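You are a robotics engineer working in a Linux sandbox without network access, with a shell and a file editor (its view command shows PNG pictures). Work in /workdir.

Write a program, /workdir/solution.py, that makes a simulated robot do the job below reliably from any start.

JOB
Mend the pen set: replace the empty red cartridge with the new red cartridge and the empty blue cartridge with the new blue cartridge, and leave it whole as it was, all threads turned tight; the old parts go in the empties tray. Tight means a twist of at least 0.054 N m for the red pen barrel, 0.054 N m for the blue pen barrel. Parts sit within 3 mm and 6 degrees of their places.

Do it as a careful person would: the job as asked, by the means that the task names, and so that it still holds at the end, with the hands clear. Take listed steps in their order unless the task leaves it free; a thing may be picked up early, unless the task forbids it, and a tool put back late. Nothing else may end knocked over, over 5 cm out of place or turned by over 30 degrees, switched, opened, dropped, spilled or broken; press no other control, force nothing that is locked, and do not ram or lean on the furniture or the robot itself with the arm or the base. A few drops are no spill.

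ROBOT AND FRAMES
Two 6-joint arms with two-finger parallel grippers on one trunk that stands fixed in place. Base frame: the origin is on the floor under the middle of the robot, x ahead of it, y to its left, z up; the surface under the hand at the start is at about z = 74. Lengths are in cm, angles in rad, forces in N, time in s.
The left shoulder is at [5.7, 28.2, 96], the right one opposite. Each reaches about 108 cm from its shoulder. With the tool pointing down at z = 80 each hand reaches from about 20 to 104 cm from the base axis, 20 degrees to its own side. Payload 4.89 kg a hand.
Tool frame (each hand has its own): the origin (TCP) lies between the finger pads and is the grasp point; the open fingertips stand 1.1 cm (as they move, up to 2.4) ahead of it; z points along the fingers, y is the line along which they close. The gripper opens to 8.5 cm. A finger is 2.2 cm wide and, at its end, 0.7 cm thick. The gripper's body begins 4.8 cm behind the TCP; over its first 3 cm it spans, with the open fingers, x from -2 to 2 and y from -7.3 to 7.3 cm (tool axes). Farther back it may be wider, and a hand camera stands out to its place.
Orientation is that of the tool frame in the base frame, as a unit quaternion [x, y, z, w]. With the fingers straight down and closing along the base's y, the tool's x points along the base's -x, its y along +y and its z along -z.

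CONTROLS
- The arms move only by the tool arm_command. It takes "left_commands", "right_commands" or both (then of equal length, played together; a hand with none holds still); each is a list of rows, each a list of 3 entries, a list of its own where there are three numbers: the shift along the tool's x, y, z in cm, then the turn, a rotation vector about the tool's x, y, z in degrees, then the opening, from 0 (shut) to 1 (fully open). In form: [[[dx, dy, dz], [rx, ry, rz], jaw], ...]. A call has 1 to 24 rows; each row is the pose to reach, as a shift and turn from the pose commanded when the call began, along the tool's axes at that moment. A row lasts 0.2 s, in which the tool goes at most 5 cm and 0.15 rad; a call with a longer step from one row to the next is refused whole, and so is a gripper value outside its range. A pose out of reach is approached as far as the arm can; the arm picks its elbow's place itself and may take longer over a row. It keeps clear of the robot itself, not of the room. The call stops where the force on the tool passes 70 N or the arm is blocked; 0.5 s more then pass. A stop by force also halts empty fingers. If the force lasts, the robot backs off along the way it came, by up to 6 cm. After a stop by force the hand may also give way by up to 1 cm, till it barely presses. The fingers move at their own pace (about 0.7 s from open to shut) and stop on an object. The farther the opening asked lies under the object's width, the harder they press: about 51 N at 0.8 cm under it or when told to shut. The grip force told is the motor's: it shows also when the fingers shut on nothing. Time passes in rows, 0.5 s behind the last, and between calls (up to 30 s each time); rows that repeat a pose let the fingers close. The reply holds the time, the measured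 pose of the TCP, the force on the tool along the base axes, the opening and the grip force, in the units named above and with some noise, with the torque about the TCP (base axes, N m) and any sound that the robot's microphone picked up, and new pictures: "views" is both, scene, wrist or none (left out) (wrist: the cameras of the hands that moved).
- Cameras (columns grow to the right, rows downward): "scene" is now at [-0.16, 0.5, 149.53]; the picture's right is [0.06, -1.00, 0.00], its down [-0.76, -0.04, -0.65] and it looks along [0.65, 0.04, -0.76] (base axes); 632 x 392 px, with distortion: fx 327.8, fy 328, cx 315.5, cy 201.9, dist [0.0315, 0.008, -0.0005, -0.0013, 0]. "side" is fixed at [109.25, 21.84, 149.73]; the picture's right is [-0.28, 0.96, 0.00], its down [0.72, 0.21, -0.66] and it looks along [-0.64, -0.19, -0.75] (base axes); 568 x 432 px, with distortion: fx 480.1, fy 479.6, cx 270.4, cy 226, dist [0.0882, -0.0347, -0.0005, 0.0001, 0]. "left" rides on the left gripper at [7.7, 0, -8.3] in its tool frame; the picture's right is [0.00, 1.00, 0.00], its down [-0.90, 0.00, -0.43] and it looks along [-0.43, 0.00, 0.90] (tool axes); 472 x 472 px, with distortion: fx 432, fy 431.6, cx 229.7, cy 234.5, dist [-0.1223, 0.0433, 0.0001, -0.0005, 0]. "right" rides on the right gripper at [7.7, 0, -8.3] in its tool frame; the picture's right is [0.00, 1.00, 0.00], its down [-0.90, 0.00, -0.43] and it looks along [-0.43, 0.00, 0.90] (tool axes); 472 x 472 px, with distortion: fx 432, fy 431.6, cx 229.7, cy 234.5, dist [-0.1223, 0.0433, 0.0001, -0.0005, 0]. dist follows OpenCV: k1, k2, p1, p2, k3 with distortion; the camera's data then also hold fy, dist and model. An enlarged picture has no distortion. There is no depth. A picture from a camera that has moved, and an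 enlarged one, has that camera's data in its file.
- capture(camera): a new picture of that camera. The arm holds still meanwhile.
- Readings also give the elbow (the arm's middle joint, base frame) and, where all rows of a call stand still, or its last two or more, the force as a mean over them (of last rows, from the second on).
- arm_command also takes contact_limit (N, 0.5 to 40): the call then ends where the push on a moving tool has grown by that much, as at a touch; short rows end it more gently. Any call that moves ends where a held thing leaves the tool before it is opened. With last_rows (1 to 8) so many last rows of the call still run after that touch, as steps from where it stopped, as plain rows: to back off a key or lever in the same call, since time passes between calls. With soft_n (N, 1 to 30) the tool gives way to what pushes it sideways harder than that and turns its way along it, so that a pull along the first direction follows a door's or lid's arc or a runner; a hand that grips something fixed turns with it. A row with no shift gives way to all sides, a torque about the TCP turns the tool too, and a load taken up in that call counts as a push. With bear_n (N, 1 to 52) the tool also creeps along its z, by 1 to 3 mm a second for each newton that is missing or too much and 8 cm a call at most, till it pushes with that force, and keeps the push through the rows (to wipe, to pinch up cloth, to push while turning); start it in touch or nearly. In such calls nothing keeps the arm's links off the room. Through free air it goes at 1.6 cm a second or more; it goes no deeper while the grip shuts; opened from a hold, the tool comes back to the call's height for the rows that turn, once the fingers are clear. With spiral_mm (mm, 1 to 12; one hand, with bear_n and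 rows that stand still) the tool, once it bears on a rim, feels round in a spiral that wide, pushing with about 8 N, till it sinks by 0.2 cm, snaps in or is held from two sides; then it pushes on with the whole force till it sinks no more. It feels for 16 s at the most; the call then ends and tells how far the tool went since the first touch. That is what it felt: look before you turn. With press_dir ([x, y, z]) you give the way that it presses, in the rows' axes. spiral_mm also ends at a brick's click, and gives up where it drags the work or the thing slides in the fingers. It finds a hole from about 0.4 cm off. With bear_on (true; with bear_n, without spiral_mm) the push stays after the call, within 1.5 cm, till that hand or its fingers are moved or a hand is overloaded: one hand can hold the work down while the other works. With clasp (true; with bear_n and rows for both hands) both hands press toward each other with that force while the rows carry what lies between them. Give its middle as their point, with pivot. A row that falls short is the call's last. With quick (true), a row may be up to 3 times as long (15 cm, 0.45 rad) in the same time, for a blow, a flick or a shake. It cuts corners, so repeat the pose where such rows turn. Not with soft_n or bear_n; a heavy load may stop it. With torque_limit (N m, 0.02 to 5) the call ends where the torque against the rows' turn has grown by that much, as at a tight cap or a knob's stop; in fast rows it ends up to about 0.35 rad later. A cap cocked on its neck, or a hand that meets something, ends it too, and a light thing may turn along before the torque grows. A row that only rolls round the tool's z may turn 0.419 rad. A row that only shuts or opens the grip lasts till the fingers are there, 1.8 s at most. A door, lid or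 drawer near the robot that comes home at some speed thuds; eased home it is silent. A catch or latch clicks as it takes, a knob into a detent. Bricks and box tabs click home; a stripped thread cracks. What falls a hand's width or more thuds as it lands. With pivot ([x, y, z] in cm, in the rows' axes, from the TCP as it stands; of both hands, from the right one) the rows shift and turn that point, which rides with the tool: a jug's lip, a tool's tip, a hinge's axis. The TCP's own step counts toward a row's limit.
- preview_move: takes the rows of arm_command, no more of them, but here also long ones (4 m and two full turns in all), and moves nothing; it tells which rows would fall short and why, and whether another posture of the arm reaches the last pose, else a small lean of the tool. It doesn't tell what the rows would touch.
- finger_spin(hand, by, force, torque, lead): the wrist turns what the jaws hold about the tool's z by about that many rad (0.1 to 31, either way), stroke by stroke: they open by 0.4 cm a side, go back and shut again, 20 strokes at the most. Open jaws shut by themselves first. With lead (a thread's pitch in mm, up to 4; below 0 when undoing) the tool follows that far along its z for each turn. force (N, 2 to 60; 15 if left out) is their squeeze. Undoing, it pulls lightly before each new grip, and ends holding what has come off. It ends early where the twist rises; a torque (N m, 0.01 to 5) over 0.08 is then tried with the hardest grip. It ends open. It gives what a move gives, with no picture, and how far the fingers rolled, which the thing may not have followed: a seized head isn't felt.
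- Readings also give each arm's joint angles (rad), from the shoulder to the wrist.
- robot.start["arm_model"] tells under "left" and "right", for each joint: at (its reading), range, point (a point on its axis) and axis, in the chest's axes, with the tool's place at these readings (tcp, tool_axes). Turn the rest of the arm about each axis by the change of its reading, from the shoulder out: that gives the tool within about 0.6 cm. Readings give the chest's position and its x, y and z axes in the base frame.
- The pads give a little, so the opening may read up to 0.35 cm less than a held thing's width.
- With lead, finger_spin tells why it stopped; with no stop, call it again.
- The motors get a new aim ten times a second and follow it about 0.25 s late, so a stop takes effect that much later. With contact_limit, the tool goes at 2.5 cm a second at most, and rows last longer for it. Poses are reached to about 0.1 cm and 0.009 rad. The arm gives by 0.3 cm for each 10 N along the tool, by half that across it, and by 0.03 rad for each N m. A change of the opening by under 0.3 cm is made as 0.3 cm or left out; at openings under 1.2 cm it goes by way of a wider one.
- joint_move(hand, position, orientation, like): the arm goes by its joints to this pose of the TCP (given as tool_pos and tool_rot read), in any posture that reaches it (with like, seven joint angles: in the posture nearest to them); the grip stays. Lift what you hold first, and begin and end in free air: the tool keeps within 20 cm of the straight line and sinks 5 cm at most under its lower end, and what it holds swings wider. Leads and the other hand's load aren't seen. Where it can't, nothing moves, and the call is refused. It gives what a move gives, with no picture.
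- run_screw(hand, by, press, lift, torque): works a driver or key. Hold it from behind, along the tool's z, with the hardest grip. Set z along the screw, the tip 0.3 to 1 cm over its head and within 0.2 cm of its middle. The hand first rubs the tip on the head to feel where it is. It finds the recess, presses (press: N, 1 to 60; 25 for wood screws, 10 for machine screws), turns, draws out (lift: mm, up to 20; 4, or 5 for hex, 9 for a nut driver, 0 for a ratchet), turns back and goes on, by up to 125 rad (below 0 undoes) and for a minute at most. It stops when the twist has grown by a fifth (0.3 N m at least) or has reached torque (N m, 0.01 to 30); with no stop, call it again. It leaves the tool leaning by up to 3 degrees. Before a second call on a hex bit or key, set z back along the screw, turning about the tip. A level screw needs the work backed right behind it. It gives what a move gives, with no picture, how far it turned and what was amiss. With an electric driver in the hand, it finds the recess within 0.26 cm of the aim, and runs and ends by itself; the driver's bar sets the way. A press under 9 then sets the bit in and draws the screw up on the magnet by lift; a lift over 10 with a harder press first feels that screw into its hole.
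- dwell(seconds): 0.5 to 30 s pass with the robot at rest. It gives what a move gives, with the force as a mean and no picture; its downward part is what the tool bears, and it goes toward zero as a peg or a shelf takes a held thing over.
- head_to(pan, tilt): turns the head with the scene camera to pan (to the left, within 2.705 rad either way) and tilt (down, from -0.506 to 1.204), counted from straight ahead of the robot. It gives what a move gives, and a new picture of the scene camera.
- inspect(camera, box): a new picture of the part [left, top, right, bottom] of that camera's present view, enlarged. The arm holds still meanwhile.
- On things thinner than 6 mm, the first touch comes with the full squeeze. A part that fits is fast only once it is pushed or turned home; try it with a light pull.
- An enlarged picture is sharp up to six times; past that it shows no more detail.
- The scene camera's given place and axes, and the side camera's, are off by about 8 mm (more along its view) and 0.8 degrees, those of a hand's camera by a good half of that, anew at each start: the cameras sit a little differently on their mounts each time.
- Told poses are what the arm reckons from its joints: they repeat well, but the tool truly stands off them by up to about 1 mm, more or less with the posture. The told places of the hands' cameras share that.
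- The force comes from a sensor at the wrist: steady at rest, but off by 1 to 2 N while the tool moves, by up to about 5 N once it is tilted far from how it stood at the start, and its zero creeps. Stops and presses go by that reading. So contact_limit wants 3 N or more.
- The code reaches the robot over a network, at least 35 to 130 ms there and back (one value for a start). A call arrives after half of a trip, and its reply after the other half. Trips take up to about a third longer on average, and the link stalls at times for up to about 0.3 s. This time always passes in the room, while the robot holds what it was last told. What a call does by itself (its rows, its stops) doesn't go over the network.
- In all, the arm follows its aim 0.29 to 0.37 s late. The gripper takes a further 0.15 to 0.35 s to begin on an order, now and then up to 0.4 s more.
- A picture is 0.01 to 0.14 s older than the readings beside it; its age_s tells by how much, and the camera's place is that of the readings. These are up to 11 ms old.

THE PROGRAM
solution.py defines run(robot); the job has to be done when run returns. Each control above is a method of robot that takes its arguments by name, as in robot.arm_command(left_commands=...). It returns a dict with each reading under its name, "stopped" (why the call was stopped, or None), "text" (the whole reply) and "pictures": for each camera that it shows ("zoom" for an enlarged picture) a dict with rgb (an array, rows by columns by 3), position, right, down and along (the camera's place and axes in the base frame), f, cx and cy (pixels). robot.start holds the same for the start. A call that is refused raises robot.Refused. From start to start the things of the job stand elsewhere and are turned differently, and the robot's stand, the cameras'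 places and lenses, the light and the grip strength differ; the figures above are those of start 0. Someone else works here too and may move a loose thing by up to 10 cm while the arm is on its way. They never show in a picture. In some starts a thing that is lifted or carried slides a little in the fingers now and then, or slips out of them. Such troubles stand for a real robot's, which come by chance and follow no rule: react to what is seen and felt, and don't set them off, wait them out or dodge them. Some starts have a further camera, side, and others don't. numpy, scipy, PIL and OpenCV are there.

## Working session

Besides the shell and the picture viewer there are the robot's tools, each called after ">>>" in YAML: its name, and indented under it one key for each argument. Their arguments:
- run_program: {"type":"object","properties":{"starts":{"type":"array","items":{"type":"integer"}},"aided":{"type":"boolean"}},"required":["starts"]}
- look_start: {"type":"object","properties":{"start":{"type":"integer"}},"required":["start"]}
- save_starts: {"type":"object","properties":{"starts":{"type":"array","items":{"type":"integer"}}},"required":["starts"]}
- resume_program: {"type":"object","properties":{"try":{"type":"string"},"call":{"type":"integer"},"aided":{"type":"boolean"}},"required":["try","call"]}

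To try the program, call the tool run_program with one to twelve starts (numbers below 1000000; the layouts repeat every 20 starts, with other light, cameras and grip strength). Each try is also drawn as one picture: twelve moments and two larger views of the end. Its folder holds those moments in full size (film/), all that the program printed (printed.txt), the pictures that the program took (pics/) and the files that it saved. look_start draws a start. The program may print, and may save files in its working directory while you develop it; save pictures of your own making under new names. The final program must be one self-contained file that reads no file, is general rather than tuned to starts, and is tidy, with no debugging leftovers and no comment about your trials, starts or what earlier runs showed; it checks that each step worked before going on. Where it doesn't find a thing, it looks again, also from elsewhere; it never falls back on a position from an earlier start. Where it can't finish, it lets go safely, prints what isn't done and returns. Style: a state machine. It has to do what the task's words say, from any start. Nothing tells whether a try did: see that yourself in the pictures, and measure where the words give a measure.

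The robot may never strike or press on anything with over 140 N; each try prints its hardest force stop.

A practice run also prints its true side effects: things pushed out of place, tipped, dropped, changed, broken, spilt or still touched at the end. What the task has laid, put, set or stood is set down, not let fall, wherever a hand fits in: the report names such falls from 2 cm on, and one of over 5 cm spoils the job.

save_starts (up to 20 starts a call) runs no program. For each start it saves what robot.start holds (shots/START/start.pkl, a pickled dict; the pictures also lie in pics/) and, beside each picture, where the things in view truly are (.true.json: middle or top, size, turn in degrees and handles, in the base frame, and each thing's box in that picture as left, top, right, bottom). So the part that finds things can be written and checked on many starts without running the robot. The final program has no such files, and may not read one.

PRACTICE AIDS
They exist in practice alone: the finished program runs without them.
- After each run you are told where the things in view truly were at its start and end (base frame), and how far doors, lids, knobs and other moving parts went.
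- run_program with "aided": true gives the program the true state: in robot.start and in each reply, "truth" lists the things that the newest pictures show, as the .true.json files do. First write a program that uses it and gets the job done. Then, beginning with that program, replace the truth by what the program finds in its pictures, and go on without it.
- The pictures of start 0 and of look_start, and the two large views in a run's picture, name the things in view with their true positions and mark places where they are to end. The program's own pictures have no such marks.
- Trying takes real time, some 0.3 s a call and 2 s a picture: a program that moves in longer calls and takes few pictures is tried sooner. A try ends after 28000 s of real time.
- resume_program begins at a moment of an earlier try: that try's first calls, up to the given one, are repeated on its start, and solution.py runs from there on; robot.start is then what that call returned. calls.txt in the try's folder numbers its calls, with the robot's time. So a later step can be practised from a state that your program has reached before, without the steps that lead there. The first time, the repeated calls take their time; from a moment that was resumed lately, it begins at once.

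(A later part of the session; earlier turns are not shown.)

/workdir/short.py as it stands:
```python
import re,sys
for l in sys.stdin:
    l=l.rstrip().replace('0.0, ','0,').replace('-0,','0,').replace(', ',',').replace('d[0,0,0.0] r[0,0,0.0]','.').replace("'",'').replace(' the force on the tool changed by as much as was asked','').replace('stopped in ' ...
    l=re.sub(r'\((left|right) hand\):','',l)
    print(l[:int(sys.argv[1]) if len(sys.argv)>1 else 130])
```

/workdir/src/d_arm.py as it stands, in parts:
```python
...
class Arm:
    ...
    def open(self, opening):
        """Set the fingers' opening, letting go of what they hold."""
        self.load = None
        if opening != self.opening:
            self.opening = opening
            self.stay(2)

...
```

```bash
cd /workdir && for s in 3 5 11 14; do echo "--- $s"; grep -B9 'did not get' runs/021_start$s/log.txt | python3 short.py 220; done
```

```text
--- 3
== INSERT new blue cartridge (call 58,t 104,real 93)
  #59 t105 R n3 d[0,0,-11.5] r[0,0,0.0]  -> [76.45,-8.21,93.25] F[0.1,0,-0.6] Tz0.0 w0.73/51
  #60 t107 R n3 d[-1.06,9.47,0.0] r[0,0,0.0]  -> [77.49,1.27,93.2] F[0.2,-0.6,-0.1] Tz0.01 w0.73/50
  #61 t108 R n1 d[0,0,0.4] r[0,0,-0.0]  -> [77.5,1.28,92.78] F[1.2,-0.1,-0.2] Tz0.01 w0.73/50
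  #62 capture {camera: right}
   LOC pen stand err [0.05 0.11] yaw 0.9
   DROP new blue cartridge at row 1
  #63 t109 R n4 d[0.11,0.08,6.6] r[0,0,-0.0]  -> [77.7,1.33,90.08] F[-4.57,-7.63,72.45] Tz0.01 w1.15/2  STOP row 4  the force on the tool passed its limit at 85 N (the readings are from after the
  #64 t115 R n2 d[0,0,0] r[0,0,0]  -> [77.74,1.23,90.13] F[0.08,-2.65,1.33] Tz0.02 w0.84/6
!! Setback the right hand did not get where it should
--- 5
  #55 t101 R n2 .  -> [71.56,-24.82,79.18] F[0.45,-0.13,0.07] Tz0.01 w1.98/0
  #56 t102 R n4 d[0,0,0.0] r[0,0,90.0]  -> [71.56,-24.82,79.2] F[0.2,0,0.3] Tz0.0 w1.98/0
  #57 t104 R n2 .  -> [71.57,-24.82,79.2] F[0.15,-0.28,0.09] Tz0.0 w0.7/42
  #58 t105 R n3 d[0,0,-2.5] r[0,0,-0.0]  -> [71.47,-24.82,81.69] F[0.2,-0.4,-1.5] Tz0.01 w0.7/42
== INSERT new blue cartridge (call 58,t 105,real 86)
  #59 t106 R n3 d[0,0,-11.5] r[0,0,0.0]  -> [71.47,-24.82,93.17] F[-0.2,0,-0.5] Tz-0.01 w0.7/42
   DROP new blue cartridge at row 2
  #60 t108 R n5 d[0.45,11.81,0.0] r[0,0,-0.0]  -> [70.99,-13.03,93.22] F[-0.28,0.11,-0.13] Tz0.0 w3.01/0
  #61 t110 R n2 d[0,0,0] r[0,0,0]  -> [70.99,-13.04,93.23] F[-0.18,-0.4,-0.25] Tz0.0 w0.77/42
!! Setback the right hand did not get where it should
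--- 11
  #104 t191 L n4 d[0,0,-3.5] r[0,0,0.0]  -> [62.91,12.83,89.04] F[0.1,-0.3,0.0] Tz-0.02 w1.57/44
== PARK red barrel (call 104,t 191,real 187)
  #105 t192 L n1 d[0,0,-1.0] r[0,0,0.0]  -> [62.93,12.83,90.07] F[-0.1,-0.5,-0.4] Tz-0.02 w1.57/44
  #106 t194 L n5 d[-10.48,16.01,-2.7] r[0,0,0.0]  -> [73.39,28.89,92.78] F[-0.5,-0.7,-0.1] Tz-0.01 w1.57/44
  #107 capture {camera: left}
   LOC barrel rest err [-0.17  0.14] yaw -0.2
   DROP red barrel at row 0
  #108 t195 L n3 d[0.07,0.44,9.15] r[0,0,0.0]  -> [73.3,29.28,83.66] F[0.2,-0.3,0.7] Tz0.01 w3.04/0
  #109 t197 L n2 d[0,0,0] r[0,0,0]  -> [73.3,29.28,83.65] F[-0.17,-0.32,0.78] Tz0.01 w1.39/44
!! Setback the left hand did not get where it should
--- 14
== INSERT new blue cartridge (call 58,t 102,real 78)
  #59 t103 R n3 d[0,0,-11.5] r[0,0,0.0]  -> [66.33,-18.18,93.19] F[0.1,1.1,-0.1] Tz-0.01 w0.72/44
  #60 t105 R n3 d[-1.29,10.1,0.0] r[0,0,0.0]  -> [67.62,-8.13,93.2] F[-0.2,0.7,0.2] Tz-0.01 w0.72/45
  #61 t106 R n1 d[0,0,0.4] r[0,0,-0.0]  -> [67.61,-8.14,92.78] F[-0.6,0.2,0.5] Tz0.0 w0.72/44
  #62 capture {camera: right}
   LOC pen stand err [-0.09  0.12] yaw 0.4
   DROP new blue cartridge at row 0
  #63 t107 R n3 d[0.06,0.03,6.6] r[0,0,-0.0]  -> [67.65,-8.08,86.81] F[0.1,0.2,13.9] Tz0.01 w3.0/0
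  #64 t109 R n2 d[0,0,0] r[0,0,0]  -> [67.63,-8.2,86.84] F[-0.24,-1.91,14.39] Tz0.08 w1.51/45
!! Setback the right hand did not get where it should
```

```bash
cd /workdir; grep -h TRUE runs/021_start*/log.txt | python3 -c "
import sys,re,ast,numpy as np
for l in sys.stdin:
    m=re.match(r'\s*TRUE (.*?) (\{.*\}|None) last_seen \[(.*)\]',l)
    t=ast.literal_eval(m[2]); ls=np.array(m[3].split(),float)
    if t: print('%-22s'%m[1],t['centre'],'yaw',t['yaw'],'tilt',t['tilt'],t['foot_top_z'],'off',np.round(np.array(t['centre'][:2])-ls,0), t['when'])
    else: print(m[1],None)
" | sort | awk '{$NF=""};1' | sed 's/cartridge/c/; s/, /,/g'; for s in 7 14 16 17; do echo "-- $s"; grep -i -B2 -A2 'left the tool\|slip' runs/014_start$s/*.txt | cut -c1-220 | head -12; done
```

```text
blue barrel [66.0,-5.1,80.6] yaw 179.0 tilt 0 [77.0,84.2] off [-0. -4.] 
blue barrel [69.7,18.3,78.4] yaw 166.0 tilt 0 [74.8,82.0] off [-1. -5.] 
blue barrel [74.5,17.0,75.6] yaw 21.0 tilt 93 [74.3,76.8] off [ 1. -8.] 
blue barrel [75.3,28.6,76.4] yaw -159.0 tilt 90 [75.6,77.1] off [ 2. -2.] 
blue barrel [75.8,2.4,77.1] yaw 81.0 tilt 106 [75.2,79.0] off [-2. 4.] 
blue barrel [77.6,4.5,75.6] yaw 75.0 tilt 90 [74.8,76.3] off [4. 5.] 
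blue barrel [78.6,7.0,75.3] yaw 130.0 tilt 82 [73.7,76.9] off [8. 1.] 
blue barrel [84.8,9.3,75.6] yaw 157.0 tilt 92 [74.4,76.7] off [ 8. -7.] 
blue barrel [84.9,20.5,79.2] yaw 149.0 tilt 0 [75.6,82.8] off [0. 1.] 
blue barrel [89.2,0.9,74.8] yaw 173.0 tilt 92 [73.6,75.9] off [11. -9.] 
empty blue c [59.9,-3.8,75.2] yaw -107.0 tilt 90 [74.7,75.7] off [-3. 0.] 
empty blue c [63.4,28.3,75.6] yaw 5.0 tilt 90 [75.1,76.0] off [-0. 5.] 
empty blue c [63.7,5.8,77.1] yaw -122.0 tilt 180 [75.2,79.0] off [-7. 1.] 
empty blue c [65.0,18.8,76.7] yaw -40.0 tilt 0 [74.8,78.6] off [0. 1.] 
empty blue c [66.5,17.9,76.3] yaw 62.0 tilt 131 [74.7,77.9] off [0. 0.] 
empty blue c [67.8,-4.1,77.4] yaw 88.0 tilt 90 [76.9,77.9] off [ 4. -3.] 
empty blue c [67.9,2.1,76.7] yaw -15.0 tilt 0 [74.8,78.6] off [-0. 1.] 
empty blue c [70.4,16.9,75.6] yaw 50.0 tilt 90 [75.1,76.1] off [ 1. -1.] 
empty blue c [71.4,-3.9,77.4] yaw -109.0 tilt 90 [76.8,77.9] off [-2. -0.] 
empty blue c [75.3,21.6,75.6] yaw 7.0 tilt 90 [75.1,76.1] off [-0. 5.] 
empty red c [57.0,23.4,75.2] yaw 92.0 tilt 90 [74.8,75.6] off [-8. 0.] 
empty red c [58.7,12.7,75.6] yaw -147.0 tilt 90 [75.2,76.0] off [-2. 4.] 
empty red c [62.0,23.5,75.2] yaw 117.0 tilt 90 [74.7,75.6] off [-2. 1.] 
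empty red c [63.1,23.4,75.6] yaw -10.0 tilt 90 [75.1,76.1] off [ 0. -2.] 
empty red c [64.2,-2.1,76.7] yaw -114.0 tilt 0 [74.8,78.6] off [-0. 1.] 
empty red c [65.6,8.9,75.6] yaw -120.0 tilt 90 [75.1,76.0] off [-2. 1.] 
empty red c [66.6,9.5,75.6] yaw 45.0 tilt 90 [75.1,76.0] off [-4. 2.] 
empty red c [67.3,14.8,75.2] yaw -72.0 tilt 90 [74.7,75.7] off [-7. -0.] 
empty red c [67.7,11.8,75.2] yaw -94.0 tilt 90 [74.7,75.7] off [-2. -2.] 
empty red c [69.8,9.4,75.6] yaw -142.0 tilt 90 [75.1,76.1] off [-2. 3.] 
new blue c [65.8,-30.6,77.1] yaw -92.0 tilt 10 [75.2,79.0] off [ 0. -0.] 
new blue c [66.9,-24.4,77.1] yaw -66.0 tilt 4 [75.2,79.0] off [0. 0.] 
new blue c [67.7,-2.7,75.2] yaw -162.0 tilt 90 [74.7,75.6] off [ 1. -1.] 
new blue c [70.4,1.3,77.4] yaw -13.0 tilt 90 [76.9,77.9] off [1. 1.] 
new blue c [70.7,-0.8,75.2] yaw 11.0 tilt 90 [74.8,75.6] off [4. 1.] 
new blue c [72.8,-12.1,75.2] yaw -148.0 tilt 90 [74.7,75.7] off [ 2. -2.] 
new blue c [75.8,-17.9,76.5] yaw -104.0 tilt 30 [74.7,78.4] off [ 0. -2.] 
new blue c [81.1,-17.8,77.6] yaw -72.0 tilt 43 [75.8,79.3] off [-1. -1.] 
new red c [54.4,6.9,75.2] yaw 79.0 tilt 90 [74.7,75.7] off [-10. 5.] 
new red c [61.3,-24.0,75.2] yaw -179.0 tilt 90 [74.7,75.7] off [-1. 6.] 
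new red c [62.3,-19.2,78.2] yaw -29.0 tilt 34 [76.3,80.1] off [-1. -1.] 
new red c [64.7,-19.4,75.2] yaw 2.0 tilt 90 [74.7,75.7] off [2. 0.] 
new red c [66.7,5.9,77.4] yaw -10.0 tilt 90 [77.0,77.8] off [ 1. -2.] 
new red c [66.8,0.3,77.4] yaw 5.0 tilt 90 [76.9,77.8] off [ 0. -1.] 
new red c [68.4,-4.5,77.4] yaw 22.0 tilt 90 [76.9,77.9] off [-5. -1.] 
new red c [68.9,-14.1,75.2] yaw 2.0 tilt 90 [74.8,75.6] off [-7. -3.] 
new red c [72.0,-16.2,77.1] yaw -98.0 tilt 12 [75.1,79.1] off [0. 0.] 
new red c [72.1,-14.9,77.4] yaw -37.0 tilt 90 [77.0,77.8] off [ 0. -3.] 
new red c [73.2,-28.4,76.9] yaw -25.0 tilt 90 [76.5,77.3] off [ 1. -2.] 
new red c [77.8,-25.0,77.3] yaw -80.0 tilt 22 [75.4,79.3] off [0. 0.] 
red barrel [57.2,-2.6,75.6] yaw 176.0 tilt 93 [74.3,76.8] off [-13. -8.] 
red barrel [69.7,30.0,77.4] yaw 91.0 tilt 73 [75.3,79.4] off [-3. -1.] 
red barrel [73.0,2.7,75.6] yaw 113.0 tilt 90 [74.6,76.5] off [-6. -3.] 
red barrel [74.7,28.6,79.2] yaw 145.0 tilt 0 [75.6,82.8] off [-0. -0.] 
red barrel [78.9,13.9,75.0] yaw 169.0 tilt 96 [73.7,76.3] off [11. 2.] 
red barrel [79.1,20.4,79.2] yaw 114.0 tilt 0 [75.6,82.8] off [0. 0.] 
red barrel [80.9,18.7,75.6] yaw 169.0 tilt 92 [74.4,76.7] off [2. 1.] 
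red barrel [83.4,17.1,79.2] yaw 140.0 tilt 0 [75.6,82.8] off [-1. -3.] 
red barrel [87.4,11.9,77.2] yaw 59.0 tilt 147 [73.7,80.8] off [12. 1.] 
-- 7
-- 14
runs/014_start14/log.txt-red cartridge lift2 47.2 [ 0.11  0.   -2.39] 0 0.72 84.99   
runs/014_start14/log.txt-red cartridge lift3 48.5 [ 0.15 -0.01 -2.4 ] 0 0.72 94.0   
runs/014_start14/log.txt:red cartridge carry 50.6 [ -0.63  -1.88 -18.79] 90 0.0 93.99 stopped in row 7 (right hand): the held thing left the tool; the commanded pose is now the measured one thud ODD
runs/014_start14/log.txt-red cartridge lost 53.2 [ -0.63  -1.89 -18.78] 90 0.0 93.98   ODD
runs/014_start14/log.txt-blue cartridge grip 61.6 [-0.03 -0.01 -2.39] 0 0.72 79.49   
-- 16
runs/014_start16/log.txt-red cartridge lift2 40.6 [ 0.02 -0.03 -2.39] 0 0.73 84.99   
runs/014_start16/log.txt-red cartridge lift3 41.8 [ 0.13 -0.01 -2.38] 0 0.73 93.98   
runs/014_start16/log.txt:red cartridge carry 43.8 [ -0.75  -1.92 -18.75] 90 0.0 93.95 stopped in row 7 (right hand): the held thing left the tool; the commanded pose is now the measured one thud ODD
runs/014_start16/log.txt-red cartridge lost 46.2 [ -0.75  -1.92 -18.76] 90 0.0 93.96   ODD
runs/014_start16/log.txt-blue cartridge grip 54.2 [ 0.05 -0.04 -2.43] 0 0.73 79.53   
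-- 17
runs/014_start17/log.txt-green cartridge grip 79.4 [ 0.   0.  -2.4] 0 0.72 79.5   
runs/014_start17/log.txt-green cartridge lift1 80.3 [ 0.07 -0.08 -4.92] 2 0.0 82.02   ODD
runs/014_start17/log.txt:green cartridge lost 82.3 [ 0.04  0.01 -4.93] 0 0.0 82.03 stopped in row 1 (right hand): the held thing left the tool; the commanded pose is now the measured one  ODD
```

```bash
cd /workdir && cat > ds.py <<'E'
import pickle,glob,numpy as np,os
def tname(n): return n.replace(' barrel',' pen barrel').replace('new ','')
def load(pattern='runs/021_*'):
    out=[]
    for f in sorted(glob.glob(pattern+'/data.pkl')):
        d=pickle.load(open(f,'rb')); G={}
        for p in d['pics']:
            if p.get('tag'): G.setdefault(p['tag'],[]).append(p)
        for tag,ps in G.items():
            wide=[p for p in ps if p['cam']!='zoom']; zoom=[p for p in ps if p['cam']=='zoom']
            T={}
            for p in ps:
                for t in p['truth']: T[t['name']]=t
            out.append(dict(run=f.split('/')[1],name=tag.split('#')[0],wide=wide,zoom=zoom,T=T,truth=T.get(tname(tag.split('#')[0])),mount=d['mounts'][wide[0]['cam']],state=wide[0]['state']))
    return out
def sheet(ims,cols,out,size=236,labels=None):
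    from PIL import Image,ImageDraw
    W=Image.new('RGB',(size*cols,size*((len(ims)+cols-1)//cols)))
    for k,i in enumerate(ims):
        i=Image.fromarray(np.clip(i,0,255).astype(np.uint8)).resize((size,size),Image.LANCZOS)
        if labels: ImageDraw.Draw(i).text((2,2),labels[k],fill=(255,255,0))
        W.paste(i,((k%cols)*size,(k//cols)*size))
    W.save(out)
E
python3 - <<'E'
from ds import *
D=load()
print(len(D))
E_=[d for d in D if 'empty' in d['name'] and len(d['zoom'])==4]
ims=[];lab=[]
for d in E_:
    for k in (1,3): ims.append(d['zoom'][k]['pic']['rgb']); lab.append(d['run'][4:]+' '+d['name'][6:10]+' y%d t%d'%(d['truth']['yaw'],d['truth']['tilt']))
sheet(ims,8,'v/m.png',236,lab)
E
```

```text
59
```

View /workdir/v/m.png

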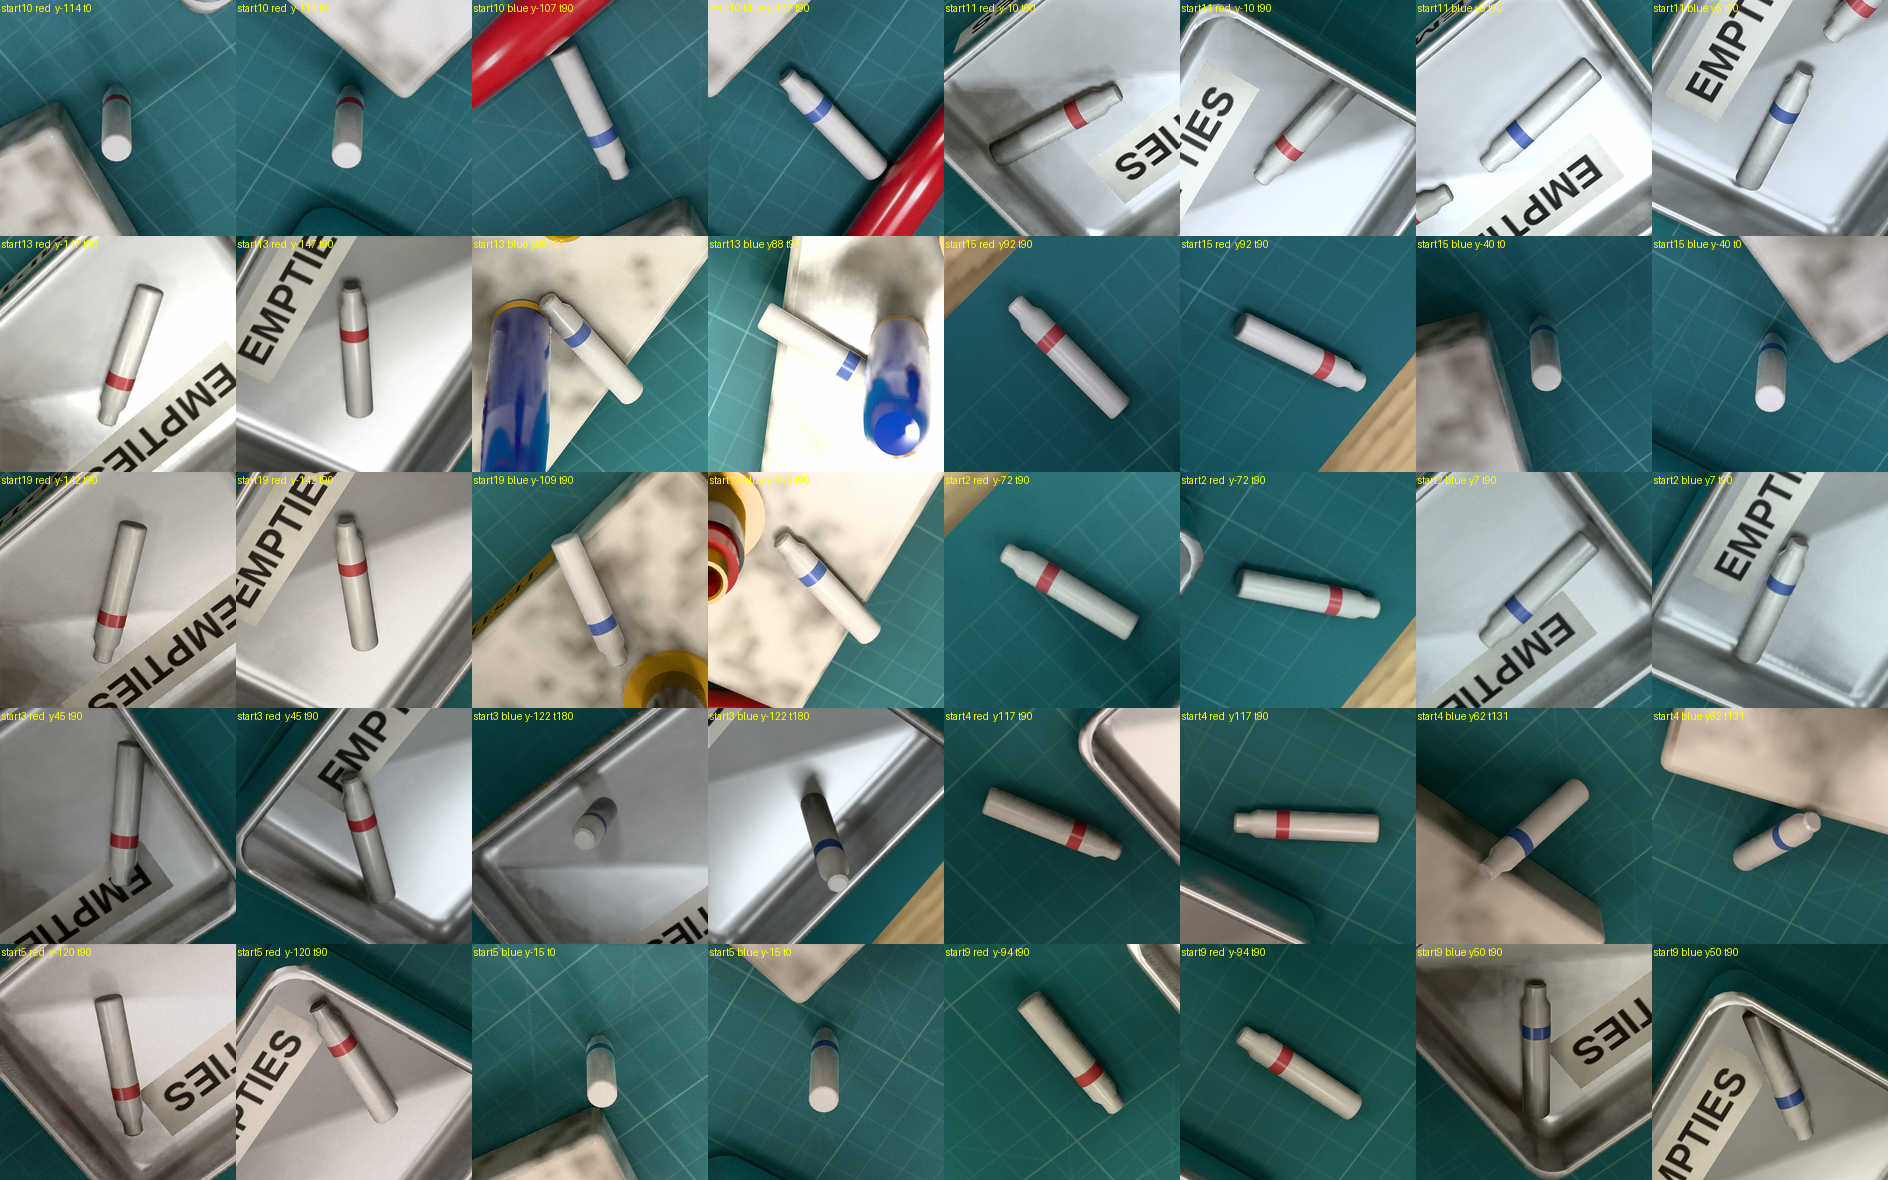

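```bash
cd /workdir && python3 - <<'E'
from ds import *
D=load()
for key,out in (('new','v/m.png'),('barrel','v/m2.png')):
    E_=[d for d in D if key in d['name'] and len(d['zoom'])>=2]
    ims=[];lab=[]
    for d in E_:
        for k in (1,-1): ims.append(d['zoom'][k]['pic']['rgb']); lab.append(d['run'][4:]+' y%d t%d'%(d['truth']['yaw'],d['truth']['tilt']))
    sheet(ims,8,out,200,lab)
E
```

```text
(no output)
```

View /workdir/v/m.png

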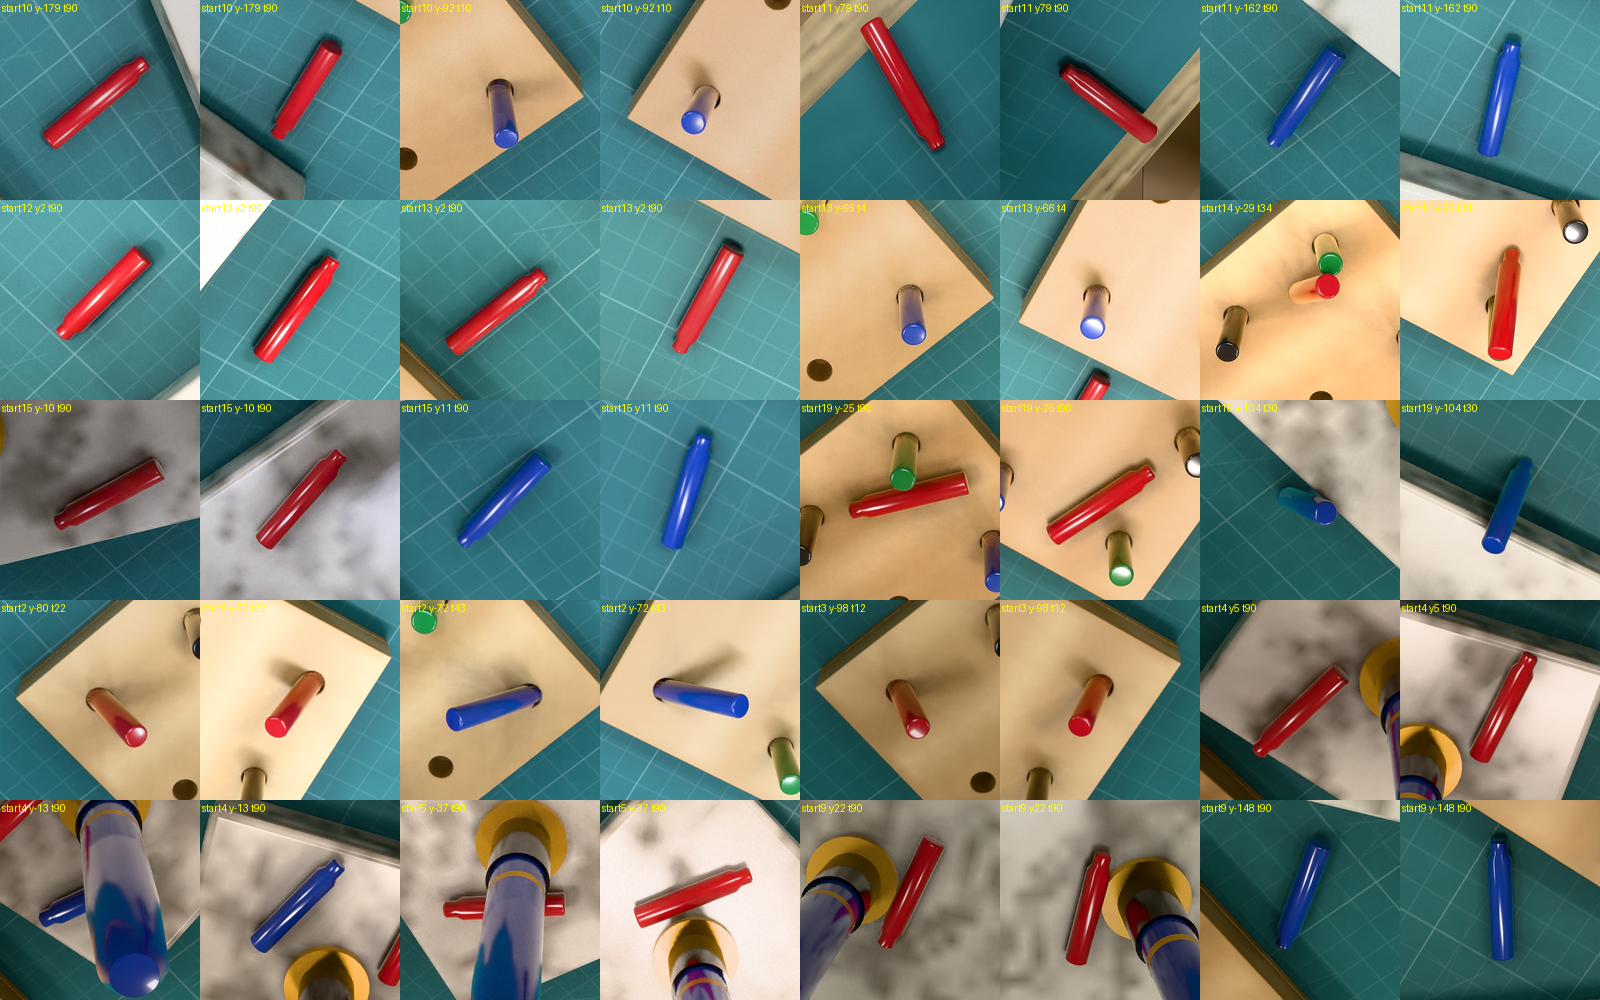

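View /workdir/v/m2.png

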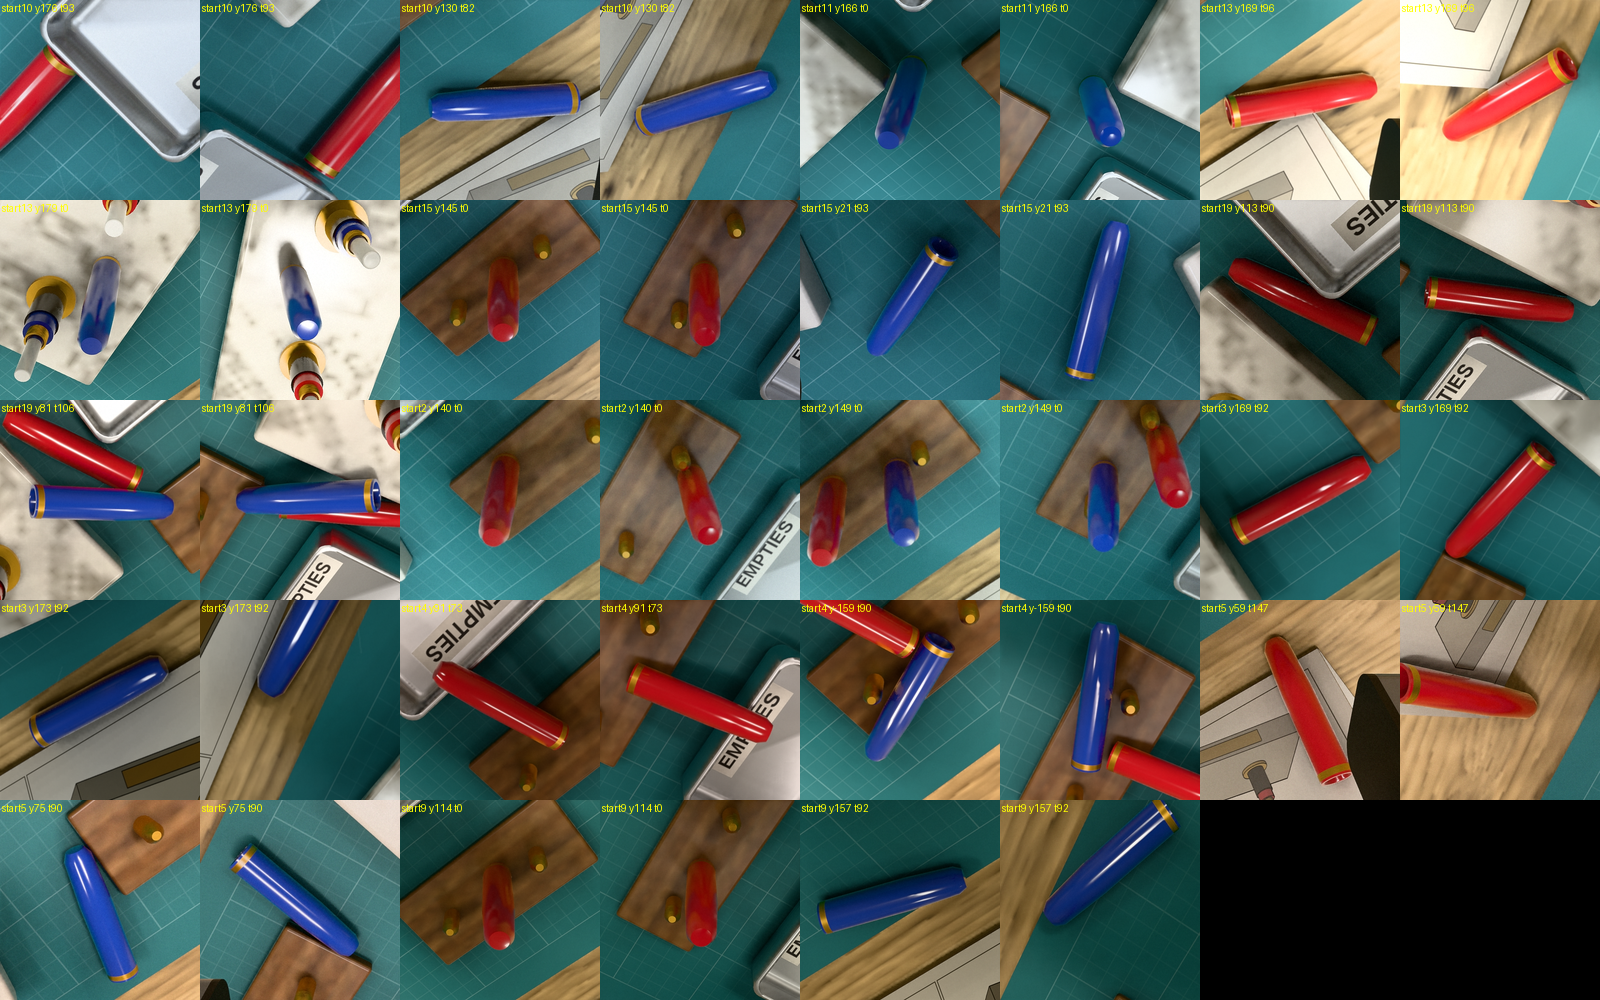

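```bash
cd /workdir && python3 - <<'E'
from ds import *
import json
D=load()
for d in D[:200]:
    t=d['T'].get('tester pen leaflet')
    if t and 'red barrel' in d['name']: print(d['run'],t, d['T'].get('teal work mat',{}).get('centre'))
print(D[0]['state'])
print(D[0]['wide'][0]['pic'].keys(), D[0]['zoom'][0]['pic']['rgb'].shape)
E
```

```text
021_start10 {'name': 'tester pen leaflet', 'centre': [90.2, -8.0, 87.3], 'size': [42.0, 19.3, 26.5], 'yaw': -93.0, 'tilt': 0, 'foot_top_z': [74.0, 100.5]} [62.9, -13.7, 74.4]
021_start13 {'name': 'tester pen leaflet', 'centre': [89.3, -7.2, 87.3], 'size': [42.0, 19.3, 26.5], 'yaw': -90.0, 'tilt': 0, 'foot_top_z': [74.0, 100.5]} [63.1, -8.0, 74.4]
021_start15 {'name': 'tester pen leaflet', 'centre': [93.7, 2.2, 87.3], 'size': [42.0, 19.3, 26.5], 'yaw': -90.0, 'tilt': 0, 'foot_top_z': [74.0, 100.5]} [68.1, 8.2, 74.4]
021_start19 {'name': 'tester pen leaflet', 'centre': [100.6, -8.1, 87.3], 'size': [42.0, 19.3, 26.5], 'yaw': -93.0, 'tilt': 0, 'foot_top_z': [74.0, 100.5]} [73.4, -10.9, 74.4]
021_start2 {'name': 'tester pen leaflet', 'centre': [105.0, 0.6, 87.3], 'size': [42.0, 19.3, 26.5], 'yaw': -90.0, 'tilt': 0, 'foot_top_z': [74.0, 100.5]} [78.4, -0.8, 74.4]
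021_start3 {'name': 'tester pen leaflet', 'centre': [99.8, 1.6, 87.3], 'size': [42.0, 19.3, 26.5], 'yaw': -90.0, 'tilt': 0, 'foot_top_z': [74.0, 100.5]} [73.0, 8.0, 74.4]
021_start4 {'name': 'tester pen leaflet', 'centre': [95.7, 13.8, 87.3], 'size': [42.0, 19.3, 26.5], 'yaw': -92.0, 'tilt': 0, 'foot_top_z': [74.0, 100.5]} [67.8, 10.7, 74.4]
021_start5 {'name': 'tester pen leaflet', 'centre': [95.6, -7.8, 87.3], 'size': [42.0, 19.3, 26.5], 'yaw': -93.0, 'tilt': 0, 'foot_top_z': [74.0, 100.5]} [68.4, -8.4, 74.4]
021_start9 {'name': 'tester pen leaflet', 'centre': [100.2, 13.7, 87.3], 'size': [42.0, 19.3, 26.5], 'yaw': -91.0, 'tilt': 0, 'foot_top_z': [74.0, 100.5]} [72.4, 0.0, 74.4]
{'blocks': {'mat': (array([ 63.24939129, -14.22237875]), np.float64(1.5490605380840514)), 'pen stand': (array([ 66.15049019, -13.2718293 ]), np.float64(1.3503705653687532)), 'cartridge holder': (array([ 63.30706642, -34.37517615]), np.float64(1.5418480828482113)), 'empties tray': (array([60.74939129,  6.27762125]), np.float64(1.53588974175501)), 'barrel rest': (array([70.74939129,  5.77762125]), np.float64(1.53588974175501))}, 'parts': {'red barrel': ('SEATED', 'pen stand', array([4.2, 0. ]), 80.6, None), 'empty red cartridge': ('SEATED', 'pen stand', array([4.2, 0. ]), 80.1, None), 'new red cartridge': ('LOOSE', None, None, None, array([ 62.63193491, -30.24978172])), 'blue barrel': ('SEATED', 'pen stand', array([-4.2,  0. ]), 80.6, None), 'empty blue cartridge': ('SEATED', 'pen stand', array([-4.2,  0. ]), 80.1, None), 'new blue cartridge': ('STORED', 'cartridge holder', None, 75.2, None)}}
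dict_keys(['position', 'right', 'down', 'along', 'f', 'cx', 'cy', 'fy', 'dist', 'model', 'age_s', 'rgb']) (472, 472, 3)
```

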